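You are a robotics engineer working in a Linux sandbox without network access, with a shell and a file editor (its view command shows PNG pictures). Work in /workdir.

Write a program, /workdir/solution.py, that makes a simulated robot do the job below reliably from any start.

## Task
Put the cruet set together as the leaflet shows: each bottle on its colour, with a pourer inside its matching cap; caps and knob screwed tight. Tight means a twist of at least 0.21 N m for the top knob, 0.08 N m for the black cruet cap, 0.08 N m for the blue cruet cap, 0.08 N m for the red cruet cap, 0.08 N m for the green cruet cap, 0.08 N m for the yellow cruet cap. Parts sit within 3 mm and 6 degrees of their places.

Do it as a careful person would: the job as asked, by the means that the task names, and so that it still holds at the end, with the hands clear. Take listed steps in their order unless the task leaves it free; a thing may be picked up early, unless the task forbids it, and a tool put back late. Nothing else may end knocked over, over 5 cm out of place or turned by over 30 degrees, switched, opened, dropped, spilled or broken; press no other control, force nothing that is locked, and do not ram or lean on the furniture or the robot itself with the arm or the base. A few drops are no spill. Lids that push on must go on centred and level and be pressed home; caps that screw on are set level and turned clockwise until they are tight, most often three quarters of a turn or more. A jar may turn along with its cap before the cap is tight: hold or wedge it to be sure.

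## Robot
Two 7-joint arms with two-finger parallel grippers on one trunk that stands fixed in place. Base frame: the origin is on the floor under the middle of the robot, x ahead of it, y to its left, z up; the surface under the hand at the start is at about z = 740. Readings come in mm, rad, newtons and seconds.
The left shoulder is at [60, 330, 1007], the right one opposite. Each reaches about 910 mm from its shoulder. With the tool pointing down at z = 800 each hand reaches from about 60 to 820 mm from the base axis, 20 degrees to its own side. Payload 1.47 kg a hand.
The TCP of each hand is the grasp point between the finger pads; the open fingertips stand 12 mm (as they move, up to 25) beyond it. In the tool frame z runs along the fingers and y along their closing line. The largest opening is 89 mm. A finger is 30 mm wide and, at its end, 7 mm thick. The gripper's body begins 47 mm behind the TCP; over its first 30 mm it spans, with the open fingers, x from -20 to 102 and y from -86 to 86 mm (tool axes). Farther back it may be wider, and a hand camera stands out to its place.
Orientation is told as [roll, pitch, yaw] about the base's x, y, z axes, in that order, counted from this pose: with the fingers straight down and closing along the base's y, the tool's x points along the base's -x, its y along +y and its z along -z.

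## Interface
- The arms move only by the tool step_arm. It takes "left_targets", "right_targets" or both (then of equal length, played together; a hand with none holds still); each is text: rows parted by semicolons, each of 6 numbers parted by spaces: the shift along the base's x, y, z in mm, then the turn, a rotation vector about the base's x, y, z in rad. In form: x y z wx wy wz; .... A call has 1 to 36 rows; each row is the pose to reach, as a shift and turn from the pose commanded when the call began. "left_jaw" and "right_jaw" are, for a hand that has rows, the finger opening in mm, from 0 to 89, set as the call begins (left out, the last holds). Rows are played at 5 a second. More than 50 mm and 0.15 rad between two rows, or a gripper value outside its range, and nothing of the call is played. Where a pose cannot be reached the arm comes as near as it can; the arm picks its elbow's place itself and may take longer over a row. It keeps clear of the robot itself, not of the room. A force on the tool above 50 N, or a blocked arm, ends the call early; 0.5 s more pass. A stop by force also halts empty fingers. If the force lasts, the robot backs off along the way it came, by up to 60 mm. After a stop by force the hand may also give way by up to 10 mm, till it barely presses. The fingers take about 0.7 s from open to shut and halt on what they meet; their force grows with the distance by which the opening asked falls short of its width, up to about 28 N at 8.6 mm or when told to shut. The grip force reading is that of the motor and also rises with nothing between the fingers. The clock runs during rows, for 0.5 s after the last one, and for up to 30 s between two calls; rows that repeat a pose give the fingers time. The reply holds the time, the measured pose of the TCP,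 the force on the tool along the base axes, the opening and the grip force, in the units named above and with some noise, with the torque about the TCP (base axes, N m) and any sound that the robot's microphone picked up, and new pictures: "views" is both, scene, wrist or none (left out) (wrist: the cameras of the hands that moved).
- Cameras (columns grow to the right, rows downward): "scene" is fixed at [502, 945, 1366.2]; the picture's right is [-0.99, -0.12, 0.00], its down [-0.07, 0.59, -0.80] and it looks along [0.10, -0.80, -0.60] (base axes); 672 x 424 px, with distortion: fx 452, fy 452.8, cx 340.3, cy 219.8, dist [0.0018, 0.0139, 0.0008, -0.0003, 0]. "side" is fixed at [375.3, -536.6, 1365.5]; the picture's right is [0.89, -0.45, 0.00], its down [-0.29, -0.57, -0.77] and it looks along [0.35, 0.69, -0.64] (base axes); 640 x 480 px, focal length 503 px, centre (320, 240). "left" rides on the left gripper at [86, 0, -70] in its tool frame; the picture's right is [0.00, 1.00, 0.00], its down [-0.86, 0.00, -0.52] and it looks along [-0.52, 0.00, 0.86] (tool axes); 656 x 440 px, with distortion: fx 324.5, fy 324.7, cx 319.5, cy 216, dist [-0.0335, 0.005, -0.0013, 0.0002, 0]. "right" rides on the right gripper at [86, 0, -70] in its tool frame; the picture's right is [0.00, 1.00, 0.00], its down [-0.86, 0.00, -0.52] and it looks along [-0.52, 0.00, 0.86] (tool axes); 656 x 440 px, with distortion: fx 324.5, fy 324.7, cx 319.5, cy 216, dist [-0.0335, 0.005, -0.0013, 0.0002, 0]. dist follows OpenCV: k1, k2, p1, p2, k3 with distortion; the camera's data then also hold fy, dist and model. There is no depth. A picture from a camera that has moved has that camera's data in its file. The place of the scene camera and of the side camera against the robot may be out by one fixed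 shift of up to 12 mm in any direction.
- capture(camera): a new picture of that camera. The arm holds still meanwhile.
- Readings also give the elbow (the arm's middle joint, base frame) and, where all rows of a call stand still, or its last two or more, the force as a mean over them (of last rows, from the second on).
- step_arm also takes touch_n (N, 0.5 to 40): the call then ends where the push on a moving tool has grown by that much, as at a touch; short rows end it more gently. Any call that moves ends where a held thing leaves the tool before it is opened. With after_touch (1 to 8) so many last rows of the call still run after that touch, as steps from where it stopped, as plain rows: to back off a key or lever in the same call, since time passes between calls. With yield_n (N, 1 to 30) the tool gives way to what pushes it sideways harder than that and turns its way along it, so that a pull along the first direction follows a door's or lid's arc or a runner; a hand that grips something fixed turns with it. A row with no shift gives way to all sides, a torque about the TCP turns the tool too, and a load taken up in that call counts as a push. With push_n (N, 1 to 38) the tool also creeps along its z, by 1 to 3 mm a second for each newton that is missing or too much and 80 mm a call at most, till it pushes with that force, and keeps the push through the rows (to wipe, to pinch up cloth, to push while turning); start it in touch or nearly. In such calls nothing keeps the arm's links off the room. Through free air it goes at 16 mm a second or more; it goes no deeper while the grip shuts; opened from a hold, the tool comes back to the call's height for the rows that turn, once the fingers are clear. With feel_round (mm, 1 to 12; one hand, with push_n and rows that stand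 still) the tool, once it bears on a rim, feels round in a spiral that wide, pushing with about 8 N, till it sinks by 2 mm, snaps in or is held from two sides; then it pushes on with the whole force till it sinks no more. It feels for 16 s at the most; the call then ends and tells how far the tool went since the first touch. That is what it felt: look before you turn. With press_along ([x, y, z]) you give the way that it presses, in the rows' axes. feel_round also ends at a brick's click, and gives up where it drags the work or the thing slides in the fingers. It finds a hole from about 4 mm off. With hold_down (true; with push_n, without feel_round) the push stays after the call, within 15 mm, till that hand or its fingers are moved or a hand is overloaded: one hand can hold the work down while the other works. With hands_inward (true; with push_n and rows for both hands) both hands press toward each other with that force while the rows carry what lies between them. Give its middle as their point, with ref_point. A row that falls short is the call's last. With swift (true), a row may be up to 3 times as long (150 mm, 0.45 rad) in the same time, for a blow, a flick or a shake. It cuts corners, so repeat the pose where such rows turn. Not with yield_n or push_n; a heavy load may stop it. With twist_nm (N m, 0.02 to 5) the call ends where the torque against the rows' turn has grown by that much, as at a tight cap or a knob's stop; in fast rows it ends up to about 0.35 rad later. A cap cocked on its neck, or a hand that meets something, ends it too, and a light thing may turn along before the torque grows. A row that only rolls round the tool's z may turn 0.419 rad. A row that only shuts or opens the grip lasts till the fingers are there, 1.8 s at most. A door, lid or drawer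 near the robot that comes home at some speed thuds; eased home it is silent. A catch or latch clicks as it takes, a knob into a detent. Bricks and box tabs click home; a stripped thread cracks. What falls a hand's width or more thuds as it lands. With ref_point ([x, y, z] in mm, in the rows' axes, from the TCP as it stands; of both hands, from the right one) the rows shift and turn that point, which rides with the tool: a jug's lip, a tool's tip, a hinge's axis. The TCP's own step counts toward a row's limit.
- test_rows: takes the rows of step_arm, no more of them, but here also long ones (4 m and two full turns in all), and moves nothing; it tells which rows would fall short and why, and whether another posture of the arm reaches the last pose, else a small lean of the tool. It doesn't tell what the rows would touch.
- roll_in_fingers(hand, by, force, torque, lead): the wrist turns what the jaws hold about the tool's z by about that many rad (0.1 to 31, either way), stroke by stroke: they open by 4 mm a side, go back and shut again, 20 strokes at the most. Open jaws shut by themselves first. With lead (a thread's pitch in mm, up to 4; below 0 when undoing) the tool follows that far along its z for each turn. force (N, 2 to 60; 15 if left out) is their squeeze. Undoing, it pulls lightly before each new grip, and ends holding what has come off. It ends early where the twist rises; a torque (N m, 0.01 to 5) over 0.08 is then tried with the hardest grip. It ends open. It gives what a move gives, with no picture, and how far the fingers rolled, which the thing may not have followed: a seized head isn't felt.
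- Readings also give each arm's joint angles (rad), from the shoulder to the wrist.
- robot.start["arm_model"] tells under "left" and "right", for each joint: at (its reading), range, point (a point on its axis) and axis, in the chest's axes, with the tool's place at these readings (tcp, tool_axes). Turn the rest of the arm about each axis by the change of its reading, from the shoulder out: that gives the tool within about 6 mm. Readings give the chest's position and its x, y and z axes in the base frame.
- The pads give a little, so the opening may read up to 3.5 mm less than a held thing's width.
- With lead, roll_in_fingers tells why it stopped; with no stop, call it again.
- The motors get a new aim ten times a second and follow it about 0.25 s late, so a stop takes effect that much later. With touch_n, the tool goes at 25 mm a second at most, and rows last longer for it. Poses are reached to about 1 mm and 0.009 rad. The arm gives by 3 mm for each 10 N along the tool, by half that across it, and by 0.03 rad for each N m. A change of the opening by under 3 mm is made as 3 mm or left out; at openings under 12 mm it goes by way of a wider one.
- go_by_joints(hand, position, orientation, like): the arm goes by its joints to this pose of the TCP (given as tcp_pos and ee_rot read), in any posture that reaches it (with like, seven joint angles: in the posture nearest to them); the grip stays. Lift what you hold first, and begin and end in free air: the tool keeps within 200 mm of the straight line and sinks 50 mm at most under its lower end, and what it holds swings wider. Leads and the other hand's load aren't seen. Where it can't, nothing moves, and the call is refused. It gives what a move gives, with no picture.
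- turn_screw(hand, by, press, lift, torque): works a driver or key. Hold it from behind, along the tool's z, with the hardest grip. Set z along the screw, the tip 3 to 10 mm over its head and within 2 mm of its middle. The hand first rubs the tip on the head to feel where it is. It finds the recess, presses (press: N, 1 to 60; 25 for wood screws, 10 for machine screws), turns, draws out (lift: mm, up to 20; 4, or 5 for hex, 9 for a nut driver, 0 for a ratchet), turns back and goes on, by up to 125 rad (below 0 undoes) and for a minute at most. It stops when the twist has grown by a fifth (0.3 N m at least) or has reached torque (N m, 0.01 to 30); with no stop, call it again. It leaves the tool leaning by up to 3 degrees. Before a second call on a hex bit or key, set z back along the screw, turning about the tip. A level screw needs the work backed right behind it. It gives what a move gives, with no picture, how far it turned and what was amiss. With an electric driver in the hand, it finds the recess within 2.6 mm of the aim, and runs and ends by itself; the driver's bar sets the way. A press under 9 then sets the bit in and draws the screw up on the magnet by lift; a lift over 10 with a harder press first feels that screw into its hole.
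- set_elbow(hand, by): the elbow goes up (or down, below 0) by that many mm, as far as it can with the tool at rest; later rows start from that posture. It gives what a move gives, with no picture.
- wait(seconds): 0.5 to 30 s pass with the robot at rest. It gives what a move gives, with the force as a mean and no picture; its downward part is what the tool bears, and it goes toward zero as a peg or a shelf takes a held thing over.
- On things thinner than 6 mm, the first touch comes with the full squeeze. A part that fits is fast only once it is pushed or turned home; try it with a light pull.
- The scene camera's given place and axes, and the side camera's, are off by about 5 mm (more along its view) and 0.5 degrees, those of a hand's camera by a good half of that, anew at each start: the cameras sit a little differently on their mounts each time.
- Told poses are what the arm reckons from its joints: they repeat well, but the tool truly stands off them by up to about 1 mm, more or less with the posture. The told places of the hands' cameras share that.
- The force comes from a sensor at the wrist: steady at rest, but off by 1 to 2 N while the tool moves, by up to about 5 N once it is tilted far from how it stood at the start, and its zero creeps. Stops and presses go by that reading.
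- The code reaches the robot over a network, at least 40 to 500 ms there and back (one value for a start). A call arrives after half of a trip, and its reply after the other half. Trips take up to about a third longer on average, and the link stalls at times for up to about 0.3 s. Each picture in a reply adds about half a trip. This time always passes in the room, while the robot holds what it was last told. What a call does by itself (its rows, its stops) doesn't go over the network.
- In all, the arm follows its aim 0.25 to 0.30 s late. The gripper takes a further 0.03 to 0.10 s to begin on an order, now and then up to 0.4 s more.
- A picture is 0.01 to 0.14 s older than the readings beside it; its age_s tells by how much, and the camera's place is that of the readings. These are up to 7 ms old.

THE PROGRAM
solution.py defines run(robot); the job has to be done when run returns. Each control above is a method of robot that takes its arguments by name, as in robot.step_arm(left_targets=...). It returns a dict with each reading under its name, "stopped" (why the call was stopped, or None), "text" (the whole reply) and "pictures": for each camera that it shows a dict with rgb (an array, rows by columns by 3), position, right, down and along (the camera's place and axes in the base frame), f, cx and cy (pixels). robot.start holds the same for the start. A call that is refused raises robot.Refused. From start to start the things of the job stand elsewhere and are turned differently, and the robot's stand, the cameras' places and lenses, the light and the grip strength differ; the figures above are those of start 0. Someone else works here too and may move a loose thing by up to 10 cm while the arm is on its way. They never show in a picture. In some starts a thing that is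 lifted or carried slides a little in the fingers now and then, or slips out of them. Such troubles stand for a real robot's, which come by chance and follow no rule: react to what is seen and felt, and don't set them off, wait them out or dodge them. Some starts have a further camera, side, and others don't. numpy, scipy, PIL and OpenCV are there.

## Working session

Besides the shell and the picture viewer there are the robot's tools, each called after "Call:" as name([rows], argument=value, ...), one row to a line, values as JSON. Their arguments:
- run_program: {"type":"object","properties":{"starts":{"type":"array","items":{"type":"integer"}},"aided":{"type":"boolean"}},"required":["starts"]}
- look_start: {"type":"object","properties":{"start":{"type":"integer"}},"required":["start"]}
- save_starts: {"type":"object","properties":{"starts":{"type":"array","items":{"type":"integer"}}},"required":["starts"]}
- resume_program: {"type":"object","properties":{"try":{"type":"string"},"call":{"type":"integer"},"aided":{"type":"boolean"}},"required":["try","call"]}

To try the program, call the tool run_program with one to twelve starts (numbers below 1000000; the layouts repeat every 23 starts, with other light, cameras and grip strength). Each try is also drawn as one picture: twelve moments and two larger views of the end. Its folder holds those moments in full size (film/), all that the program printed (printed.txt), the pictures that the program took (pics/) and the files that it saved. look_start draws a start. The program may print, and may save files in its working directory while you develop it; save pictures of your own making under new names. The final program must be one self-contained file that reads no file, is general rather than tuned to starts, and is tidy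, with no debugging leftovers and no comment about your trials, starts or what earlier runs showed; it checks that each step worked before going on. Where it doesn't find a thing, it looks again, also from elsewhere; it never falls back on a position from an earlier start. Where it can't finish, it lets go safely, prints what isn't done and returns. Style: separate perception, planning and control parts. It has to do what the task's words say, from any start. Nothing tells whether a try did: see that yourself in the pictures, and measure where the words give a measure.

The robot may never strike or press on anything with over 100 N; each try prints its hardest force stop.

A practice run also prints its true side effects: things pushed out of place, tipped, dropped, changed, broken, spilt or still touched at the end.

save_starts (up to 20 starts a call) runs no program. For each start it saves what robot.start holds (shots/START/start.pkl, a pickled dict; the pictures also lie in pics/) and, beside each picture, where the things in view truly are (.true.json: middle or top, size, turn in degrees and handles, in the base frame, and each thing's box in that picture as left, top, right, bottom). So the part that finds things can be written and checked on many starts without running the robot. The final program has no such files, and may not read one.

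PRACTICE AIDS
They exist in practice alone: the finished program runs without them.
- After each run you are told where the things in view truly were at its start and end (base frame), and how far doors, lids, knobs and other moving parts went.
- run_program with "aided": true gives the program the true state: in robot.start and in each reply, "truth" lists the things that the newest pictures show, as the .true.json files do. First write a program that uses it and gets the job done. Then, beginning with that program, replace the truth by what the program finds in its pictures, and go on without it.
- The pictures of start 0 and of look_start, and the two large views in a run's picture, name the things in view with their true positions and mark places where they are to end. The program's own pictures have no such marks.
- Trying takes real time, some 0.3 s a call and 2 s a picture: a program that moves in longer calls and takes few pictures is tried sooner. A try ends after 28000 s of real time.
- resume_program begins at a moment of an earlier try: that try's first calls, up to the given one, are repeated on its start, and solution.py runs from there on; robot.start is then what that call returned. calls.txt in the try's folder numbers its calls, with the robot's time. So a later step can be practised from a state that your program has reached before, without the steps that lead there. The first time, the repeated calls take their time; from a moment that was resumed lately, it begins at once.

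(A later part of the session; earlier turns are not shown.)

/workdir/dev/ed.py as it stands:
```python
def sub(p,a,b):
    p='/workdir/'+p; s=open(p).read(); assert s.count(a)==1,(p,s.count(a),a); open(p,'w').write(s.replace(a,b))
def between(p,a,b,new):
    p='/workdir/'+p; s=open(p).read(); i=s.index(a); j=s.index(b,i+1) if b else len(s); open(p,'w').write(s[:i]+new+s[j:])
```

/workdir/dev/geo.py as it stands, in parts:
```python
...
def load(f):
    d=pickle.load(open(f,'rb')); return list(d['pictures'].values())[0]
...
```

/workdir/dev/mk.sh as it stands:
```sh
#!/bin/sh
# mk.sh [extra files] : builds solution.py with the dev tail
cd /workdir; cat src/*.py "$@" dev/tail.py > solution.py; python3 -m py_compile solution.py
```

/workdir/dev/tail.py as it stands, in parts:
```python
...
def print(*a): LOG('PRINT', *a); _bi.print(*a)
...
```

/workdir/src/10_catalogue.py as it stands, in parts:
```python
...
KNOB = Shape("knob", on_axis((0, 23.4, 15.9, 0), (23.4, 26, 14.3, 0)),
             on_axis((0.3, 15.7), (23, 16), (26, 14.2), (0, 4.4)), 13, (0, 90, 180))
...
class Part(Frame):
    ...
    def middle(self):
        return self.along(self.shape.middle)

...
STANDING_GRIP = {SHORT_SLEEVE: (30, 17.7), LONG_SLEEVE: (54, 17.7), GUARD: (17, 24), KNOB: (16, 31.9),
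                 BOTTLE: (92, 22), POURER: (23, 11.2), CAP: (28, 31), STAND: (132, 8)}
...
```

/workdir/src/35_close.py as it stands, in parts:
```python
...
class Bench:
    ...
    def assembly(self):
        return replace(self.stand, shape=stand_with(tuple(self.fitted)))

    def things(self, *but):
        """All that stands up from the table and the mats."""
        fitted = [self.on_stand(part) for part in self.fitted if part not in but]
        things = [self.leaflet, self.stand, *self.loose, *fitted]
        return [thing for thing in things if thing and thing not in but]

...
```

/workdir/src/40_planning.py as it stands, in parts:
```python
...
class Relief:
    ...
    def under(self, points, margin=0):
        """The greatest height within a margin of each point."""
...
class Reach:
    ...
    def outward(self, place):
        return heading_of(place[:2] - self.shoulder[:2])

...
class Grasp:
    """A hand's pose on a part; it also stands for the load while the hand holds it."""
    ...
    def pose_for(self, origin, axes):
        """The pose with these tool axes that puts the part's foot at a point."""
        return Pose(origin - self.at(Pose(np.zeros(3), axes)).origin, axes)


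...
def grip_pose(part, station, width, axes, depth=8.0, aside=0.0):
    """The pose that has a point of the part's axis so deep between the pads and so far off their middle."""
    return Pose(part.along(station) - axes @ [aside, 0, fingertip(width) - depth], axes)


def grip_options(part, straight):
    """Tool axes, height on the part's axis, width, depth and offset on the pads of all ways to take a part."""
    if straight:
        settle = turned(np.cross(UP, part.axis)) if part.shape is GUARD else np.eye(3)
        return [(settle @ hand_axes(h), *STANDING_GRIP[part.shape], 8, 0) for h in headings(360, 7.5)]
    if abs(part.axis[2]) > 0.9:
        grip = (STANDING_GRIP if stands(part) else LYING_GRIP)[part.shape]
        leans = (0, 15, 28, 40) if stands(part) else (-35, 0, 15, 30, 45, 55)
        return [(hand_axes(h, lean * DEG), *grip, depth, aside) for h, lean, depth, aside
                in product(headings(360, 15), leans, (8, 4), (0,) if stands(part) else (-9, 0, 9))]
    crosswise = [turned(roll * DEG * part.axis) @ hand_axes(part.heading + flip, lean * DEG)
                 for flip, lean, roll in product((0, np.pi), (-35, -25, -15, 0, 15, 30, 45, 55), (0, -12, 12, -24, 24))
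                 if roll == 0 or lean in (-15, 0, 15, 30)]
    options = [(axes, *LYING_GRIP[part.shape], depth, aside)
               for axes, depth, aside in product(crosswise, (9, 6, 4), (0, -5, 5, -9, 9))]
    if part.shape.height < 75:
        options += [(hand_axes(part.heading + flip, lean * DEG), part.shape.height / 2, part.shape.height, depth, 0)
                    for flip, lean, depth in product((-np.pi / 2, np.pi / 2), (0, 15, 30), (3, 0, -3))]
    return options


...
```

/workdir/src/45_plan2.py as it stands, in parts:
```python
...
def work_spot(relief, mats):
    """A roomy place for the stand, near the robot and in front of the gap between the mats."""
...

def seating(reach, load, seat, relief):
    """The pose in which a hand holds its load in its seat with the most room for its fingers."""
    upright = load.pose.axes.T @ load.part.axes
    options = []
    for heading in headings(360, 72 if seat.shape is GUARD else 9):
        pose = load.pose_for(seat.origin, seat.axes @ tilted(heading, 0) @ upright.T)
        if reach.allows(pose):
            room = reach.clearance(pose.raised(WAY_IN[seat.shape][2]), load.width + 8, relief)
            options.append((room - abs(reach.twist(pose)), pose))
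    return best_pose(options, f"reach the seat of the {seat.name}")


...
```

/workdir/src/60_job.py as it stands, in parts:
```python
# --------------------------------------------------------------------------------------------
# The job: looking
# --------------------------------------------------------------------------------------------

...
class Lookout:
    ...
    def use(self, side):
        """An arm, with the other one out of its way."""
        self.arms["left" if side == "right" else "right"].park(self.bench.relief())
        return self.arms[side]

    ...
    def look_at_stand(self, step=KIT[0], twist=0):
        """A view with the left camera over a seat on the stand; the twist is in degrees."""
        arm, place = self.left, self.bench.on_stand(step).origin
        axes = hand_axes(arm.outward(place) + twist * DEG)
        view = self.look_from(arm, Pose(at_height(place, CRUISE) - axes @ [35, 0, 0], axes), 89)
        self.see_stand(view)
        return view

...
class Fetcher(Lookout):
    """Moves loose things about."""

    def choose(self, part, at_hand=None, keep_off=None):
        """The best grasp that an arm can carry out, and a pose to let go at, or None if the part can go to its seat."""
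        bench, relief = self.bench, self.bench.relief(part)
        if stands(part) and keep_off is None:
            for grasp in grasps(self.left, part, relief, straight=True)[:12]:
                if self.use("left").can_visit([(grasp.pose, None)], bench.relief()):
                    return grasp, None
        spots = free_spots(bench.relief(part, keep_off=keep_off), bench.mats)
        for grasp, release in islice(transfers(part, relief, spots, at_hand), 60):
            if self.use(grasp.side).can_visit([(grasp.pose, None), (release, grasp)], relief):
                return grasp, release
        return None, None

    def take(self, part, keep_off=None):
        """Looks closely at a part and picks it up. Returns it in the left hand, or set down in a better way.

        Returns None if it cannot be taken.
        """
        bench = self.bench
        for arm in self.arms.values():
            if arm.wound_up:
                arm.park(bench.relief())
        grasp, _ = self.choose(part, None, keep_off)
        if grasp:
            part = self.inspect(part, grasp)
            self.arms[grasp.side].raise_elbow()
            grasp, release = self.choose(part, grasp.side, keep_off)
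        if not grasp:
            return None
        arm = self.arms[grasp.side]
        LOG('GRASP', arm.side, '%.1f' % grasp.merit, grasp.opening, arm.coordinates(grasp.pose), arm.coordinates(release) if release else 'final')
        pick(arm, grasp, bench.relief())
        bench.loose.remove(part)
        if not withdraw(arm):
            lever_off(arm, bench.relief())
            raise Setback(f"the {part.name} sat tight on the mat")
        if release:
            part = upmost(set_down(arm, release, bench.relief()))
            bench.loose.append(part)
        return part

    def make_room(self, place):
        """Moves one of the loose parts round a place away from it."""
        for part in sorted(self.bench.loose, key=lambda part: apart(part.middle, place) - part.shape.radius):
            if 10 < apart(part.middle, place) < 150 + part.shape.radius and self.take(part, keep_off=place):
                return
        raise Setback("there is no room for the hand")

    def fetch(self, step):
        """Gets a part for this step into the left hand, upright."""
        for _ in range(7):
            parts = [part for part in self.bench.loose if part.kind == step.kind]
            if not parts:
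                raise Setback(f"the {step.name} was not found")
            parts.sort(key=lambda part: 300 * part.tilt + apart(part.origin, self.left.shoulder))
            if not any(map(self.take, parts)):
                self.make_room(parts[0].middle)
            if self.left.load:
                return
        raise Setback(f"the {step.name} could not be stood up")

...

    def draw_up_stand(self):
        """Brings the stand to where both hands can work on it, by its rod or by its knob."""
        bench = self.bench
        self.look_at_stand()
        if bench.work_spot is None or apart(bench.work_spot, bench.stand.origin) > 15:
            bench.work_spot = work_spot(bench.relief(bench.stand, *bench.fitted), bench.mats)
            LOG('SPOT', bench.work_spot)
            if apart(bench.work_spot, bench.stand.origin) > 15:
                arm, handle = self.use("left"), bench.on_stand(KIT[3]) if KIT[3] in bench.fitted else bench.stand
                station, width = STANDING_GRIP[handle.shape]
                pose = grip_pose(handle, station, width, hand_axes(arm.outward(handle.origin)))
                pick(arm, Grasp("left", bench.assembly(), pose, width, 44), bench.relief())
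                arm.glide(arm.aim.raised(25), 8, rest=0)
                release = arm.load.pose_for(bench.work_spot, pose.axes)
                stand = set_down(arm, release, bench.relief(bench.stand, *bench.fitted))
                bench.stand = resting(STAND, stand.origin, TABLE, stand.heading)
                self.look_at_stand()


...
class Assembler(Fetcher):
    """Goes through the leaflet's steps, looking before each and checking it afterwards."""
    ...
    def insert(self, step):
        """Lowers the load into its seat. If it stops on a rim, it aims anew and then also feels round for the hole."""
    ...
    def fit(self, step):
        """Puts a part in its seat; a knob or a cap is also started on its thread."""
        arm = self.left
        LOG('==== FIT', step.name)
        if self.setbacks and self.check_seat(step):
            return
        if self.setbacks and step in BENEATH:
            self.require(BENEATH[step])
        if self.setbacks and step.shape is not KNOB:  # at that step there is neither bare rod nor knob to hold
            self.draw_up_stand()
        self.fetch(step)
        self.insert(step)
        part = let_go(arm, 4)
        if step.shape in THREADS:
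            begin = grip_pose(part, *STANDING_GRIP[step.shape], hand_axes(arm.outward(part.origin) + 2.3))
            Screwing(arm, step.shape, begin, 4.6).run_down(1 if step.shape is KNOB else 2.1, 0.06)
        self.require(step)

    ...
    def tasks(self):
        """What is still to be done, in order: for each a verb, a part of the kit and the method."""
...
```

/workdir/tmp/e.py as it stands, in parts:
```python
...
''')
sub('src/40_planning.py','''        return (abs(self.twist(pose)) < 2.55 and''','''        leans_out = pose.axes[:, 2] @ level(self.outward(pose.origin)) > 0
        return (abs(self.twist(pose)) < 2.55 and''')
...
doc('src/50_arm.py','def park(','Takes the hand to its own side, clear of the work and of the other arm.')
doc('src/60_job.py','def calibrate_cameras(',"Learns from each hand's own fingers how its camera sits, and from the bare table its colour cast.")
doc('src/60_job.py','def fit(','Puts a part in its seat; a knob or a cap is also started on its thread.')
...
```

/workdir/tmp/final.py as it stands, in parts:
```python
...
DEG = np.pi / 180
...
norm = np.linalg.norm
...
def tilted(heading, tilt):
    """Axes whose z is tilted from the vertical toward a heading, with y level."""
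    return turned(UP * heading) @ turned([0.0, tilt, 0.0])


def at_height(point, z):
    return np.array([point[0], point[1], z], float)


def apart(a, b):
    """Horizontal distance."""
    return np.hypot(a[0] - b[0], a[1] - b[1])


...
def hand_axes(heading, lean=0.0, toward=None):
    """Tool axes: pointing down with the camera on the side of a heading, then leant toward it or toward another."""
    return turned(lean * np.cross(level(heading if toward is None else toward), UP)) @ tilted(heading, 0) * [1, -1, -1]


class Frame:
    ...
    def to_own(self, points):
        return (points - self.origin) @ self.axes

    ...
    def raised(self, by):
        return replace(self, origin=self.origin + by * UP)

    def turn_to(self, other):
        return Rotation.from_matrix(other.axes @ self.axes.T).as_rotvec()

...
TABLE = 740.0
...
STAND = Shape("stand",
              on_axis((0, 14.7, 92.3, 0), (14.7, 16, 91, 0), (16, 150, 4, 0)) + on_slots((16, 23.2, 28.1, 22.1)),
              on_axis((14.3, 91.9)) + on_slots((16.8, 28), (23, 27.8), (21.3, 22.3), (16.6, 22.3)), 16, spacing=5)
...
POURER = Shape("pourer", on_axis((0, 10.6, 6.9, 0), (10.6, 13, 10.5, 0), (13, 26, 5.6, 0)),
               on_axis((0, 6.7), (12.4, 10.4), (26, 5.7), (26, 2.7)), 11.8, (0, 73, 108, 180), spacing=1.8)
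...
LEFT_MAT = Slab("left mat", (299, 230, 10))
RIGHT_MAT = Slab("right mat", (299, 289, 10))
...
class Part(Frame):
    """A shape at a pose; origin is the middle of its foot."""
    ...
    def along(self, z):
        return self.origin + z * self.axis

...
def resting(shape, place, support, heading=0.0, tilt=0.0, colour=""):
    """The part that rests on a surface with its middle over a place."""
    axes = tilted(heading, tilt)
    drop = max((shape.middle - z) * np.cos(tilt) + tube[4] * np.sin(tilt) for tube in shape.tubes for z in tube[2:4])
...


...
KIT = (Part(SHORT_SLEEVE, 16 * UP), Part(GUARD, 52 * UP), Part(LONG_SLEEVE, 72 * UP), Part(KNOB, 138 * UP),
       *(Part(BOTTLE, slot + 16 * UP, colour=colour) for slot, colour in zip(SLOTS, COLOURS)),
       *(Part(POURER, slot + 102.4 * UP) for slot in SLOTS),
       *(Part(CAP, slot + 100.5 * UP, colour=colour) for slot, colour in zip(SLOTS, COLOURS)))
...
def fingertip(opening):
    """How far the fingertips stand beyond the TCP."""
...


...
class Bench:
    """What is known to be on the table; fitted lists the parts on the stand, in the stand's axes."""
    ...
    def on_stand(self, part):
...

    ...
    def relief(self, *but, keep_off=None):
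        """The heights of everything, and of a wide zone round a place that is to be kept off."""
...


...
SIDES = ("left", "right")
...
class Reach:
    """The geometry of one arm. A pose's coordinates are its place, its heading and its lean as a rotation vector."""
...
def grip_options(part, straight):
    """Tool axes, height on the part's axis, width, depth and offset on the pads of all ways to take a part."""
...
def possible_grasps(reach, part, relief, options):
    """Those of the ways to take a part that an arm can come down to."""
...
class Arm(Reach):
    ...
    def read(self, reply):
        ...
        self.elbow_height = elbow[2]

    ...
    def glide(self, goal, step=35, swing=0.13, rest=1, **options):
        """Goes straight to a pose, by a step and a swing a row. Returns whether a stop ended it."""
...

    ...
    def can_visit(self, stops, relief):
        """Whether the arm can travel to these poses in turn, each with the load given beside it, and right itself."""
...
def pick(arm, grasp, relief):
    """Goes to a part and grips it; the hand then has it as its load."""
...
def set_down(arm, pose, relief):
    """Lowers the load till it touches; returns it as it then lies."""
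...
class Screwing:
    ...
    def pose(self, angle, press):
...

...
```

View /workdir/tmp/a.png

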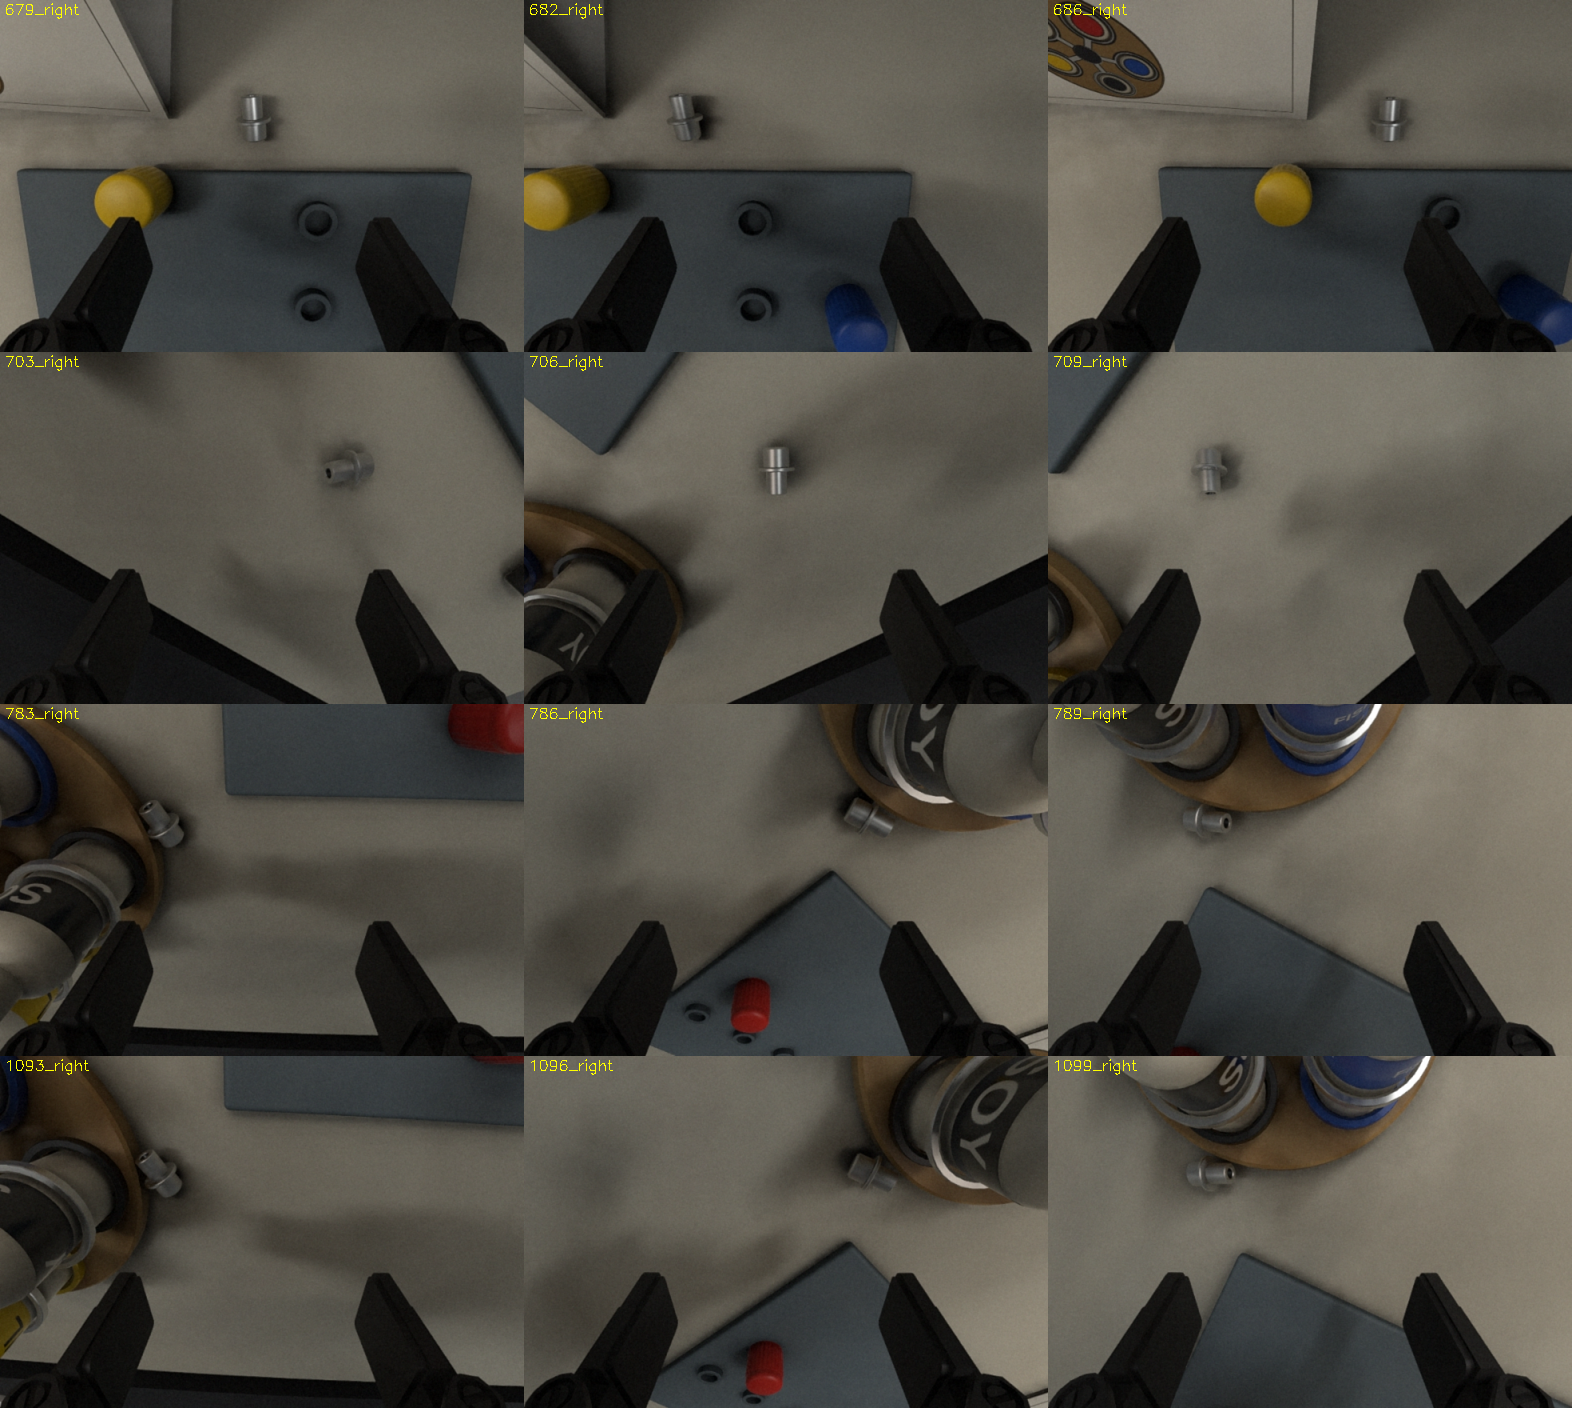

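```bash
cd /workdir && cp solution.py tmp/final_v2.py && rm -rf tmp/src_v2 && cp -r src tmp/src_v2 && cat dev/tail.py dev/faults.py dev/ed.py; grep -n "KEEP_OUT\|^TABLE\|^MAT\|_MAT =" src/10_catalogue.py; sed -n 212,267p src/10_catalogue.py; awk '$1>=625 && $1<=655' runs/044_start207000/calls.txt | tr '\n' ';'
```

```text
# ---- dev tail ----
import pickle as _pk, time as _tm, builtins as _bi, traceback as _tb
np.set_printoptions(precision=1, suppress=True, linewidth=200)
_log = open('log.txt', 'w'); _ncall = [0]; _T = [0.0]; _TRUTH = {}; _nview = [0]
def LOG(*a): _log.write('[%d %.0f] ' % (_ncall[0], _T[0]) + ' '.join(map(str, a)) + '\n'); _log.flush()
def print(*a): LOG('PRINT', *a); _bi.print(*a)
def brief(p): return p and '%s(%.1f,%.1f,%.1f t%.0f h%.1f s%.2f)' % (p.name, *p.origin, p.tilt / DEG, p.heading / DEG, p.score)
class _Spy:
    def __init__(s, r): s.r = r; s.start = r.start; s.Refused = r.Refused; s.truth = None
    def __getattr__(s, n):
        f = getattr(s.r, n)
        def g(**k):
            try: l = f(**k)
            except s.r.Refused as e: _ncall[0] += 1; LOG('  REFUSED', n, e); raise
            _ncall[0] += 1; _T[0] = l.get('t', _T[0])
            if n == 'capture': s.truth = l.get('truth'); return l
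            extra = [x for x in l['text'].split('\n') if not x.startswith(('t:', 'left_', 'right_', 'chest')) and 'joints allow' not in x]
            extra = [x.split('; the commanded')[0].replace('the force on the tool changed by as much as was asked', 'TOUCH') for x in extra]
            for h in ('left', 'right'):
                if (h + '_targets' in k or k.get('hand') == h) and h + '_tcp_pos' in l:
                    o = ' '.join('%s=%.3g' % (a.split('_')[-1] if 'jaw' in a else a, b) for a, b in k.items() if isinstance(b, (int, float)))
                    LOG('  .', h[0], k.get(h + '_targets', '').count(';') + 1, o or '', l[h + '_tcp_pos'], l[h + '_ee_rot'], 'F', l[h + '_force'], 'T', l[h + '_wrist_torque'], 'w', l[h + '_width'], 'q', ' '.join('%.1f' % x for x in l[h + '_joint angles']), extra or '')
            if n == 'test_rows': LOG('  . test', l['text'][:300])
            return l
        return g
def truth(robot, cam='scene', show=()):
    T = {}
    for t in robot.capture(camera=cam).get('truth') or []:
        T.setdefault(t['name'], []).append(t)
        if any(k in t['name'] for k in show): LOG('   TRUTH', t['name'], t['centre'], t['yaw'], t['tilt'], t['foot_top_z'])
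    return T
def near(robot, part):
    key = {'bottle': 'banded', 'guard': 'ring guard', 'knob': 'knob'}.get(part.shape.name, part.shape.name)
    T = [t for t in getattr(robot, 'truth', None) or [] if key in t['name'] and part.colour in t['name']]
    for t in sorted(T, key=lambda t: norm(t['centre'] - part.middle))[:1]: LOG('   TRUTH', t['name'], t['centre'], t['yaw'], t['tilt'], t['foot_top_z'])
import io as _io, base64 as _b64
_IDS = {**{'s' + v.name: v for v in list(globals().values()) if isinstance(v, (Shape, Slab))}, **{'k%d' % i: p for i, p in enumerate(KIT)}}
class _P(_pk.Pickler):
    def persistent_id(s, o): return next((k for k, v in _IDS.items() if v is o), None) if isinstance(o, (Shape, Slab, Part)) else None
class _U(_pk.Unpickler):
    def persistent_load(s, k): return _IDS[k]
def _pack(v): return [_pack(x) for x in v] if isinstance(v, list) else ('PART', dict(vars(v))) if isinstance(v, Part) and v not in KIT else v
def _unpack(v): return [_unpack(x) for x in v] if isinstance(v, list) else Part(**v[1]) if isinstance(v, tuple) and v[0] == 'PART' else v
def SAVE(job):
    with open('state%d.pkl' % _ncall[0], 'wb') as f:
        _P(f).dump((job.done, _ncall[0], {k: _pack(v) for k, v in vars(job.bench).items()}, {h: vars(a.camera) for h, a in job.arms.items()}, []))
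def RESTORE(job):
    if '_STATE' not in globals(): return 0
    n, calls, b, cams, _ = _U(_io.BytesIO(_b64.b64decode(_STATE))).load(); _ncall[0] += calls
    vars(job.bench).update({k: _unpack(v) for k, v in b.items()})
    for h, c in cams.items(): vars(job.arms[h].camera).update(c)
    job.done = {t[:2] for t in job.tasks()[:-n]} if isinstance(n, int) else n
    return 0
_look = Arm.look
def _look2(s):
    v = _look(s); v.n = _nview[0]; _nview[0] += 1
    d = dict(v.picture); d['rgb'] = cv2.imencode('.jpg', d['rgb'], [cv2.IMWRITE_JPEG_QUALITY, 94, cv2.IMWRITE_JPEG_SAMPLING_FACTOR, cv2.IMWRITE_JPEG_SAMPLING_FACTOR_444])[1]
    d.update(hand=s.side, tcp=v.tcp, axes=v.tool_axes, width=v.opening, truth=getattr(s.robot, 'truth', None), call=_ncall[0], cam=dict(vars(s.camera)))
    with open('views.pkl', 'ab') as f: _pk.dump(d, f)
    LOG('  . view', v.n)
    return v
Arm.look = _look2
_run = run
def run(robot):
    t0 = _tm.process_time()
    robot = _Spy(robot)
    if '_STATE' in globals(): robot.start = robot.wait(seconds=0.5)
    try: _run(robot)
    except Exception: LOG(_tb.format_exc()[-1500:]); _bi.print(_tb.format_exc()[-150:])
    LOG('END cpu %.0f' % (_tm.process_time() - t0))

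# ---- fault injection ----
_plan = {}
def _draw(job):
    r = np.random.default_rng(int(abs(job.left.pose.origin.sum() * 10 + job.right.pose.origin[0] * 1000)))
    for f, lo, hi, p in (('tilt', 4, 9, .4), ('rim', 9, 14, .4), ('rim', 14, 19, .35), ('cock', 14, 19, .3), ('drop', 0, 19, .7), ('err', 0, 4, .45), ('err', 4, 19, .45)):
        if r.random() < p: _plan[KIT[r.integers(lo, hi)]] = f
    job.strip = r.random() < .35; job.rng = r
    LOG('PLAN', [(KIT.index(s), f) for s, f in _plan.items()], job.strip)
_insert = Assembler.insert
def _insert2(s, step):
    arm, f, d = s.left, _plan.pop(step, None), level(s.rng.random() * 7)
    if f: LOG('FAULT', f, d)
    if f == 'drop':
        arm.glide(Pose(arm.above(Pose(arm.aim.origin, hand_axes(arm.outward(arm.aim.origin), .6)), arm.load, s.bench.relief()).origin, arm.aim.axes))
        arm.glide(Pose(arm.aim.origin, hand_axes(arm.outward(arm.aim.origin), .6)))
        arm.load = None; arm.grip(70); raise Setback('dropped')
    if f == 'err': arm.load = replace(arm.load, part=arm.load.part.moved((3.5 if step.shape in (BOTTLE, CAP) else 2.2) * d))
    _insert(s, step)
    seat = s.bench.on_stand(step)
    if f == 'tilt':
        arm.glide(arm.aim.raised(9), 3); arm.glide(arm.aim.moved(turn=6.5 * DEG * d, about=seat.along(38)), 2)
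    if f == 'rim':
        arm.glide(arm.aim.raised(11.5), 3); arm.glide(arm.aim.moved((2.5 if step.shape is POURER else 3.2) * d), 2)
    if f == 'cock':
        arm.glide(arm.aim.raised(3), 3); foot = arm.load.at(arm.aim).origin
        arm.glide(arm.aim.moved(turn=9 * DEG * d, about=foot), 2); lower(arm, arm.aim.raised(-3), 20, 99); arm.glide(arm.aim.raised(-2.5))
        p = arm.load.at(arm.aim); arm.play([arm.aim.moved(-UP * .4 * a, -p.axis * a, p.origin) for a in np.arange(.1, 2.2, .1)], twist_nm=.08)
Assembler.insert = _insert2
def run(robot):
    job = Assembler(robot); _draw(job); job.run()
    if job.strip and not job.tasks():
        LOG('FAULT strip')
        for t in (.22, .33, .5):
            THREADS[CAP] = (2.7, t * .7, t)
            try: job.tighten_cap(min(KIT[-5:], key=job.turn_needed))
            except Setback as e: LOG('PRINT x:', e); break
        job.clear_hands()
        THREADS[KNOB] = (1.25, .5, .75); job.tighten_knob(KIT[3])
def sub(p,a,b):
    p='/workdir/'+p; s=open(p).read(); assert s.count(a)==1,(p,s.count(a),a); open(p,'w').write(s.replace(a,b))
def between(p,a,b,new):
    p='/workdir/'+p; s=open(p).read(); i=s.index(a); j=s.index(b,i+1) if b else len(s); open(p,'w').write(s[:i]+new+s[j:])
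5:TABLE = 740.0
6:MAT = TABLE + 10.0
152:KEEP_OUT = Shape("keep-out zone", on_axis((0, 165, 170, 0)), on_axis((0, 170)), 0, spacing=50)
153:LEFT_MAT = Slab("left mat", (299, 230, 10))
154:RIGHT_MAT = Slab("right mat", (299, 289, 10))

def upmost(part):
    """The same part; a sleeve, which is alike at both ends, with its upper end as its top."""
    return part.moved(turn=np.pi * part.axes[:, 1]) if part.shape in SLEEVES and part.axis[2] < -0.5 else part


# The parts at their seats on the stand, in the leaflet's order.
KIT = (Part(SHORT_SLEEVE, 16 * UP), Part(GUARD, 52 * UP), Part(LONG_SLEEVE, 72 * UP), Part(KNOB, 138 * UP),
       *(Part(BOTTLE, slot + 16 * UP, colour=colour) for slot, colour in zip(SLOTS, COLOURS)),
       *(Part(POURER, slot + 102.4 * UP) for slot in SLOTS),
       *(Part(CAP, slot + 100.5 * UP, colour=colour) for slot, colour in zip(SLOTS, COLOURS)))
ON_ROD = KIT[:3]
BENEATH = dict(zip(KIT[9:], KIT[4:]))
# Heights above its seat at which a part begins to enter, is safely inside, and is let go of.
WAY_IN = {SHORT_SLEEVE: (134, 128, 48), GUARD: (98, 92, 25), LONG_SLEEVE: (78, 4, 0), KNOB: (12, 9.5, 7),
          BOTTLE: (41, 20, 0), POURER: (10.6, 8.5, 0), CAP: (27, 10, 5.5)}
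# The pitch of each thread, the torque that counts as tight and the torque aimed at.
THREADS = {KNOB: (1.25, 0.21, 0.31), CAP: (2.7, 0.08, 0.125)}


@lru_cache(maxsize=None)
def stand_with(parts):
    """The shape of the stand with these parts of the kit on it, less the edges of the guard, which may be turned."""
    tubes = [part.shape.tubes + np.pad(part.origin[[0, 1, 2, 2]], (0, 2)) for part in parts]
    rims = [part.shape.rims + np.pad(part.origin, (0, 1)) for part in parts if part.shape is not GUARD]
    return Shape("stand", np.vstack([STAND.tubes, *tubes]), np.vstack([STAND.rims, *rims]), STAND.middle, spacing=4)


def fingertip(opening):
    """How far the fingertips stand beyond the TCP."""
    return np.interp(opening, [20, 31, 42, 60, 75, 89], [25, 24.4, 23.3, 20.5, 16.8, 12])


def finger_boxes(opening):
    """The fingers and their links as boxes (x, x, y, y, z, z) in tool axes."""
    half, tip = opening / 2, fingertip(opening)
    one = [(-15, 15, half, half + 7, tip - 10, tip),
           (-15, 15, half, half + 12.5, tip - 38, tip - 10),
           (-15, 15, half + 1, half + 18, tip - 48, tip - 38),
           (-15, 15, half + 1, half + 28, tip - 56, tip - 48),
           (-15, 15, 0, half + 40, tip - 64, tip - 56),
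           (-15, 15, 0, max(half + 50, 62), tip - 95, tip - 64)]
    return np.array(one + [(a, b, -d, -c, e, f) for a, b, c, d, e, f in one])


# The rest of the hand: palm, body, plug, camera and wrist.
HAND_BOXES = np.array([(-22, 37, -50, 50, -70, -47), (-38, 38, -50, 50, -150, -70), (-56, -30, -18, 18, -118, -80),
                       (37, 106, -24, 24, -105, -62), (-42, 42, -42, 42, -290, -150)], float)

# Where the fingers take a part that stands or lies: height on its axis and width there.
STANDING_GRIP = {SHORT_SLEEVE: (30, 17.7), LONG_SLEEVE: (54, 17.7), GUARD: (17, 24), KNOB: (16, 31.9),
                 BOTTLE: (92, 22), POURER: (23, 11.2), CAP: (28, 31), STAND: (132, 8)}
LYING_GRIP = {SHORT_SLEEVE: (21, 17.7), LONG_SLEEVE: (38, 17.7), KNOB: (16, 31.9),
              BOTTLE: (55, 42), POURER: (11.8, 21), CAP: (20, 31)}


625 1471.3 s step_arm;626 1473.4 s step_arm;627 1473.9 s capture;628 1475.6 s test_rows;629 1477.6 s step_arm;630 1481.8 s step_arm;631 1483.2 s step_arm;632 1485.0 s step_arm;633 1491.4 s step_arm;634 1493.3 s step_arm;635 1498.8 s step_arm;636 1500.2 s step_arm;637 1507.6 s step_arm;638 1512.2 s go_by_joints;639 1516.7 s test_rows;640 1517.2 s test_rows;641 1524.1 s step_arm;642 1529.9 s step_arm;643 1530.4 s capture;644 1531.1 s test_rows;645 1534.6 s step_arm;646 1535.1 s capture;647 1535.8 s test_rows;648 1537.7 s step_arm;649 1538.1 s capture;650 1543.6 s test_rows;651 1545.8 s step_arm;652 1549.4 s step_arm;653 1551.0 s step_arm;654 1552.8 s step_arm;655 1557.4 s step_arm;
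```

```bash
cd /workdir && cat > tmp/o1.py <<'E'
import sys; sys.path.insert(0,'/workdir/tmp')
import final_v2 as S
from final_v2 import *
np.set_printoptions(precision=1,suppress=True)
b=Bench()
b.mats=[Part(LEFT_MAT,np.array([615,460,740.]),tilted(0,0)),Part(RIGHT_MAT,np.array([615,-55,740.]),tilted(0,0))]
b.stand=resting(STAND,np.array([409,207,0.]),TABLE,-17*DEG)
b.fitted=list(KIT[:13])
print(b.on_stand(KIT[4]).origin, b.on_stand(KIT[4]).name)
def opts(part,asides,depths,leans):
    return [(hand_axes(part.heading + flip, lean * DEG), part.shape.height / 2, part.shape.height, depth, a)
                    for flip, lean, depth,a in product((-np.pi / 2, np.pi / 2), leans, depths,asides)]
p=resting(POURER,np.array([434,107,0.]),TABLE,30*DEG,73*DEG)
b.loose=[p]
rel=b.relief(p)
for side in SIDES:
    r=Reach(side)
    for name,o in (('old',grip_options(p,False)),('new',opts(p,(0,-9,9),(6,3,0),(-15,0,15,30,45)))):
        gs=sorted(possible_grasps(r,p,rel,o),key=lambda g:-g.merit)
        print(side,name,len(gs))
        for g in gs[:6]:
            q=g.pose.to_own(p.along(13))
            print('   %.1f w%.0f op%.0f'%(g.merit,g.width,g.opening),'lean %.0f'%(np.arccos(-g.pose.axes[2,2])/DEG),'aside %.0f depth %.0f'%(q[0],fingertip(g.width)-q[2]), g.pose.axes[:,2])
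E
python3 tmp/o1.py
```

```text
[464.5 190.  756. ] blue bottle
left old 0
left new 2
   1.9 w26 op38 lean 15 aside -9 depth 3 [-0.1  0.2 -1. ]
   1.9 w26 op34 lean 15 aside -9 depth 0 [-0.1  0.2 -1. ]
right old 1
   2.8 w26 op38 lean 30 aside 0 depth -3 [-0.2  0.4 -0.9]
right new 4
   2.3 w26 op38 lean 45 aside -9 depth -0 [-0.4  0.6 -0.7]
   1.6 w26 op38 lean 15 aside -9 depth 3 [-0.1  0.2 -1. ]
   1.6 w26 op34 lean 15 aside -9 depth 0 [-0.1  0.2 -1. ]
   0.4 w26 op38 lean 30 aside -9 depth -0 [-0.2  0.4 -0.9]
```

```bash
cd /workdir && python3 - <<'E'
exec(open('dev/ed.py').read())
sub('src/45_plan2.py','''def seating(reach''','''def spot_aside(stand, part, relief, mats):
    """A free place near by for the stand that leaves the hands room round a part."""
    gap = np.mean([mat.origin[:2] for mat in mats], 0)
    grid = gap + list(product(range(-265, 30, 10), range(-150, 151, 10)))
    room = np.minimum(norm(grid - part.middle[:2], axis=1), 190)
    merit = room - 0.2 * norm(grid - stand.origin[:2], axis=1) - 1000 * (relief.under(grid, 102) > TABLE)
    return at_height(grid[merit.argmax()], TABLE)


def seating(reach''')
sub('src/40_planning.py','''        options += [(hand_axes(part.heading + flip, lean * DEG), part.shape.height / 2, part.shape.height, depth, 0)
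                    for flip, lean, depth in product((-np.pi / 2, np.pi / 2), (0, 15, 30), (3, 0, -3))]
''','''        lengthwise = [hand_axes(part.heading + flip * DEG, lean * DEG) for flip, lean in product((-90, 90), (0, 15, 30))]
        depths = (3, 0) if part.shape is POURER else (3, 0, -3)
        options += [(axes, part.shape.height / 2, part.shape.height, depth, aside)
                    for axes, depth, aside in product(lengthwise, depths, (0, -9, 9))]
''')
sub('src/60_job.py','''    """Moves loose things about."""

''','''    """Moves loose things about; misses lists the poses at which a grasp has failed."""

    def __init__(self, robot):
        super().__init__(robot)
        self.misses = []

    def untried(self, grasp):
        pose = grasp.pose
        return all(norm(pose.origin - miss.origin) > 8 or norm(pose.turn_to(miss)) > 0.2 for miss in self.misses)

''')
sub('src/60_job.py','''                if self.use("left").can_visit([(grasp.pose, None)], bench.relief()):''','''                if self.untried(grasp) and self.use("left").can_visit([(grasp.pose, None)], bench.relief()):''')
sub('src/60_job.py','''            if self.use(grasp.side).can_visit([(grasp.pose, None), (release, grasp)], relief):''','''            if self.untried(grasp) and self.use(grasp.side).can_visit([(grasp.pose, None), (release, grasp)], relief):''')
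sub('src/60_job.py','''        pick(arm, grasp, bench.relief())
        bench.loose.remove(part)
''','''        self.misses.append(grasp.pose)
        pick(arm, grasp, bench.relief())
        self.misses.clear()
        bench.loose.remove(part)
''')
sub('src/60_job.py','''    def fetch(self, step):''','''    def take_from_beside_stand(self, part):
        """Takes a part that lies right by the stand to a free spot, with the stand moved away meanwhile."""
        bench, place = self.bench, self.bench.stand.origin
        self.use("left")
        self.look_at_stand()
        self.move_stand(spot_aside(bench.stand, part, bench.relief(bench.stand, *bench.fitted), bench.mats))
        if not self.take(part, keep_off=place):
            self.make_room(part.middle)
        self.draw_up_stand()

    def fetch(self, step):''')
sub('src/60_job.py','''            if not any(map(self.take, parts)):
''','''            if self.bench.handle() and self.bench.lies_by_stand(parts[0]):
                self.take_from_beside_stand(parts[0])
            elif not any(map(self.take, parts)):
''')
between('src/60_job.py','    def draw_up_stand(self):','''

# ---------''','''    def move_stand(self, spot):
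        """Carries the stand to a spot by its handle."""
        arm, bench, handle = self.left, self.bench, self.bench.handle()
        station, width = STANDING_GRIP[handle.shape]
        pose = grip_pose(handle, station, width, hand_axes(arm.outward(handle.origin)))
        pick(arm, Grasp("left", bench.assembly(), pose, width, 44), bench.relief())
        arm.glide(arm.aim.raised(25), 8, rest=0)
        stand = set_down(arm, arm.load.pose_for(spot, pose.axes), bench.relief(bench.stand, *bench.fitted))
        bench.stand = resting(STAND, stand.origin, TABLE, stand.heading)
        self.look_at_stand()

    def draw_up_stand(self):
        """Brings the stand to where both hands can work on it."""
        bench = self.bench
        self.look_at_stand()
        if bench.work_spot is None or apart(bench.work_spot, bench.stand.origin) > 15:
            bench.work_spot = work_spot(bench.relief(bench.stand, *bench.fitted), bench.mats)
            LOG('SPOT', bench.work_spot)
            if apart(bench.work_spot, bench.stand.origin) > 15:
                self.use("left")
                self.move_stand(bench.work_spot)
''')
sub('src/60_job.py','''        if self.setbacks and step.shape is not KNOB:  # at that step there is neither bare rod nor knob to hold
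''','''        if self.setbacks and self.bench.handle():
''')
sub('src/35_close.py','''    def things(self, *but):''','''    def handle(self):
        """What the stand can be carried by: its knob or its bare rod; None if the long sleeve is loose on the rod."""
        long_sleeve, knob = KIT[2:4]
        if knob in self.fitted:
            return self.on_stand(knob)
        return None if long_sleeve in self.fitted else self.stand

    def lies_by_stand(self, part):
        """Whether a part lies so close by the stand that the fingers cannot get round it."""
        return part.tilt > 1 and apart(part.middle, self.stand.origin) < STAND.radius + 38

    def things(self, *but):''')
E
sed -n '/def take_from_beside_stand/,/def put_aside/p' src/60_job.py; grep -n "radius" src/10_catalogue.py | head
```

```text
    def take_from_beside_stand(self, part):
        """Takes a part that lies right by the stand to a free spot, with the stand moved away meanwhile."""
        bench, place = self.bench, self.bench.stand.origin
        self.use("left")
        self.look_at_stand()
        self.move_stand(spot_aside(bench.stand, part, bench.relief(bench.stand, *bench.fitted), bench.mats))
        if not self.take(part, keep_off=place):
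            self.make_room(part.middle)
        self.draw_up_stand()

    def fetch(self, step):
        """Gets a part for this step into the left hand, upright."""
        for _ in range(7):
            parts = [part for part in self.bench.loose if part.kind == step.kind]
            if not parts:
                raise Setback(f"the {step.name} was not found")
            parts.sort(key=lambda part: 300 * part.tilt + apart(part.origin, self.left.shoulder))
            if self.bench.handle() and self.bench.lies_by_stand(parts[0]):
                self.take_from_beside_stand(parts[0])
            elif not any(map(self.take, parts)):
                self.make_room(parts[0].middle)
            if self.left.load:
                return
        raise Setback(f"the {step.name} could not be stood up")

    def put_aside(self, arm):
17:    tubes: (x, y, bottom, top, outer radius, inner radius)
18:    rims:  (x, y, z, radius) of the circles that show as edges
27:        self.radius = (norm(self.tubes[:, :2], axis=1) + self.tubes[:, 4]).max()
83:        self.radius = norm(self.half[:2])
```

```bash
cd /workdir && python3 - <<'E'
exec(open('dev/ed.py').read())
sub('src/60_job.py','''            self.make_room(part.middle)
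        self.draw_up_stand()
''','''            self.make_room(part.middle)
        self.use("left")
        self.draw_up_stand()
''')
E
cat > tmp/p1.py <<'E'

def run(robot):
    job = Assembler(robot)
    job.bench.fitted = list(KIT[:13])
    job.done = {t[:2] for t in job.tasks()} - {("fit", KIT[13]), ("fit", KIT[14])}
    job.setbacks = 1
    job.run()
E
dev/mk.sh tmp/p1.py
```

```text
(no output)
```

Call:
resume_program(try="044_start207000", call=657, aided=true)

```text
start 207000: the program ran to its end; ended at 1576 s after 10 calls; force stops 0; side effects: none; picture: runs/045_start207000/film.png
truly, at the start (base frame, mm): cruet stand middle [645.0, 214.0, 815.0], turned 3.0 degrees; short sleeve middle [483.0, 530.0, 768.0], turned -117.0 degrees; long sleeve middle [553.0, 571.0, 773.0], turned -62.0 degrees; ring guard middle [678.0, 412.0, 760.0], turned -87.0 degrees; black banded cruet middle [690.0, -69.0, 798.0], turned -43.0 degrees; pourer middle [456.0, -80.0, 753.0], turned -46.0 degrees; blue banded cruet middle [509.0, 32.0, 798.0], turned -87.0 degrees; pourer middle [748.0, -162.0, 763.0], turned -131.0 degrees; red banded cruet middle [683.0, 34.0, 798.0], turned 61.0 degrees; pourer middle [601.0, -48.0, 763.0], turned -7.0 degrees; green banded cruet middle [560.0, -164.0, 798.0], turned -109.0 degrees; pourer middle [797.0, -61.0, 750.0], turned 154.0 degrees; yellow banded cruet middle [606.0, 63.0, 798.0], turned -41.0 degrees; pourer middle [762.0, -102.0, 763.0], turned -141.0 degrees; top knob middle [510.0, 375.0, 763.0], turned 90.0 degrees; black cruet cap middle [441.0, -179.0, 755.0], turned -83.0 degrees
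truly, at the end (base frame, mm): cruet stand middle [409.0, 202.0, 815.0], turned -1.0 degrees; short sleeve middle [409.0, 202.0, 774.0], turned -157.0 degrees; long sleeve middle [408.0, 202.0, 845.0], turned -41.0 degrees; ring guard middle [406.0, 207.0, 802.0], turned -145.0 degrees; black banded cruet middle [408.0, 144.0, 804.0], turned -63.0 degrees; pourer middle [464.0, 183.0, 855.0], turned -20.0 degrees; blue banded cruet middle [464.0, 184.0, 804.0], turned -78.0 degrees; pourer middle [354.0, 184.0, 855.0], turned -79.0 degrees; red banded cruet middle [443.0, 248.0, 804.0], turned 132.0 degrees; pourer middle [444.0, 248.0, 855.0], turned 38.0 degrees; green banded cruet middle [376.0, 248.0, 804.0], turned -57.0 degrees; pourer middle [438.0, 105.0, 750.0], turned 119.0 degrees; yellow banded cruet middle [354.0, 184.0, 804.0], turned -33.0 degrees; pourer middle [376.0, 248.0, 855.0], turned -85.0 degrees; top knob middle [409.0, 202.0, 891.0], turned 52.0 degrees; black cruet cap middle [441.0, -179.0, 755.0], turned -83.0 degrees
n), axes=self.stand.axes @ part.axes)
                                ^^^^^^^^^^^^^^^^^^
AttributeError: 'NoneType' object has no attribute 'to_base'
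```

```bash
cd /workdir && cat > tmp/p1.py <<'E'

def run(robot):
    job = Assembler(robot)
    job.bench.stand = resting(STAND, np.array([409., 202, 0]), TABLE, 0)
    job.bench.fitted = list(KIT[:13])
    job.bench.work_spot = np.array([409., 202, TABLE])
    job.done = {t[:2] for t in job.tasks()} - {("fit", KIT[13])}
    job.setbacks = 1
    job.run()
E
dev/mk.sh tmp/p1.py
```

```text
(no output)
```

Call:
resume_program(try="044_start207000", call=657)

```text
start 207000: the program ran to its end; ended at 1881 s after 145 calls; force stops 0; side effects: none; picture: runs/046_start207000/film.png
truly, at the start (base frame, mm): cruet stand middle [645.0, 214.0, 815.0], turned 3.0 degrees; short sleeve middle [483.0, 530.0, 768.0], turned -117.0 degrees; long sleeve middle [553.0, 571.0, 773.0], turned -62.0 degrees; ring guard middle [678.0, 412.0, 760.0], turned -87.0 degrees; black banded cruet middle [690.0, -69.0, 798.0], turned -43.0 degrees; pourer middle [456.0, -80.0, 753.0], turned -46.0 degrees; blue banded cruet middle [509.0, 32.0, 798.0], turned -87.0 degrees; pourer middle [748.0, -162.0, 763.0], turned -131.0 degrees; red banded cruet middle [683.0, 34.0, 798.0], turned 61.0 degrees; pourer middle [601.0, -48.0, 763.0], turned -7.0 degrees; green banded cruet middle [560.0, -164.0, 798.0], turned -109.0 degrees; pourer middle [797.0, -61.0, 750.0], turned 154.0 degrees; yellow banded cruet middle [606.0, 63.0, 798.0], turned -41.0 degrees; pourer middle [762.0, -102.0, 763.0], turned -141.0 degrees; top knob middle [510.0, 375.0, 763.0], turned 90.0 degrees; black cruet cap middle [441.0, -179.0, 755.0], turned -83.0 degrees
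truly, at the end (base frame, mm): cruet stand middle [419.0, 201.0, 815.0], turned 0.0 degrees; short sleeve middle [420.0, 201.0, 774.0], turned -157.0 degrees; long sleeve middle [419.0, 201.0, 845.0], turned -41.0 degrees; ring guard middle [416.0, 205.0, 802.0], turned -145.0 degrees; black banded cruet middle [419.0, 143.0, 804.0], turned -62.0 degrees; pourer middle [475.0, 182.0, 855.0], turned -20.0 degrees; blue banded cruet middle [475.0, 182.0, 804.0], turned -78.0 degrees; pourer middle [364.0, 183.0, 855.0], turned -78.0 degrees; red banded cruet middle [454.0, 247.0, 804.0], turned 132.0 degrees; pourer middle [454.0, 247.0, 855.0], turned 38.0 degrees; green banded cruet middle [386.0, 247.0, 804.0], turned -57.0 degrees; pourer middle [419.0, 142.0, 855.0], turned 58.0 degrees; yellow banded cruet middle [364.0, 183.0, 804.0], turned -33.0 degrees; pourer middle [386.0, 247.0, 855.0], turned -85.0 degrees; top knob middle [419.0, 201.0, 891.0], turned 52.0 degrees; black cruet cap middle [441.0, -179.0, 755.0], turned -83.0 degrees
The cruet set is assembled.
```

```bash
cd /workdir; grep -v "^\[[0-9 ]*\]   \." runs/046_start207000/log.txt | cut -c1-200
```

```text
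[51 1645] SURVEY stand(408.5,201.9,740.0 t0 h-18.5 s0.70) 6 6 red cap(506.7,-54.4,750.6 t1 h-0.0 s0.92) blue cap(680.8,-171.3,750.3 t1 h0.1 s0.88) green cap(620.9,-174.8,750.2 t1 h0.1 s0.84) yellow ca
[51 1645] ==== FIT pourer
[53 1675] STAND stand(408.4,201.3,740.0 t0 h-18.7 s0.68) stand(408.3,201.4,740.0 t0 h-18.6 s0.82)
[58 1688] PROUD -4
[61 1691] STAND stand(408.3,201.3,740.0 t0 h-18.7 s0.69) stand(408.2,201.4,740.0 t0 h-18.6 s0.81)
[66 1704] PROUD 0.10000240998863319
[69 1709] STAND stand(408.5,201.4,740.0 t0 h-18.6 s0.67) stand(408.6,201.6,740.0 t0 h-18.6 s0.74)
[71 1711] STAND stand(408.7,201.5,740.0 t0 h-18.6 s0.67) stand(408.7,201.7,740.0 t0 h-18.6 s0.72)
[82 1734] STAND stand(359.5,279.4,740.0 t0 h-18.5 s0.66) stand(359.5,279.5,740.0 t0 h-18.6 s0.74)
[93 1758] INSPECT pourer(427.0,100.4,747.4 t74 h26.1 s0.43) -> pourer(426.8,99.3,746.9 t72 h26.7 s0.50)
[94 1758] GRASP left 4.9 33 [444.  107.9 770.6   0.5  -0.3   0.5] [388.9 -41.5 770.   -0.7  -0.3  -0.3]
[105 1793] STAND stand(359.5,279.1,740.0 t0 h-18.5 s0.67) stand(359.4,279.3,740.0 t0 h-18.6 s0.72)
[105 1793] SPOT [420. 200. 740.]
[116 1816] STAND stand(419.0,200.0,740.0 t0 h-18.4 s0.67) stand(419.0,200.2,740.0 t0 h-18.5 s0.75)
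[124 1831] INSPECT pourer(398.0,-48.4,741.5 t13 h-39.9 s0.50) -> pourer(395.9,-46.9,740.1 t1 h0.0 s0.61)
[125 1831] GRASP left 7.3 23.2 [396.1 -47.3 780.   -0.8   0.   -0. ] final
[131 1846] INHAND 0.0 pourer(391.9,179.0,918.5 t0 h-9.4 s0.61)
[131 1846] STAND stand(419.0,199.9,740.0 t0 h-18.4 s0.70) stand(419.0,199.9,740.0 t0 h-18.4 s0.76)
[131 1846] NECK [-0.   0.1] 0.7978513001977819
[138 1861] STAND stand(419.0,199.8,740.0 t0 h-18.4 s0.67) stand(419.0,200.0,740.0 t0 h-18.3 s0.82)
[143 1874] PROUD -0.19998361229238526
[145 1880] PRINT The cruet set is assembled.
[145 1880] END cpu 41
```

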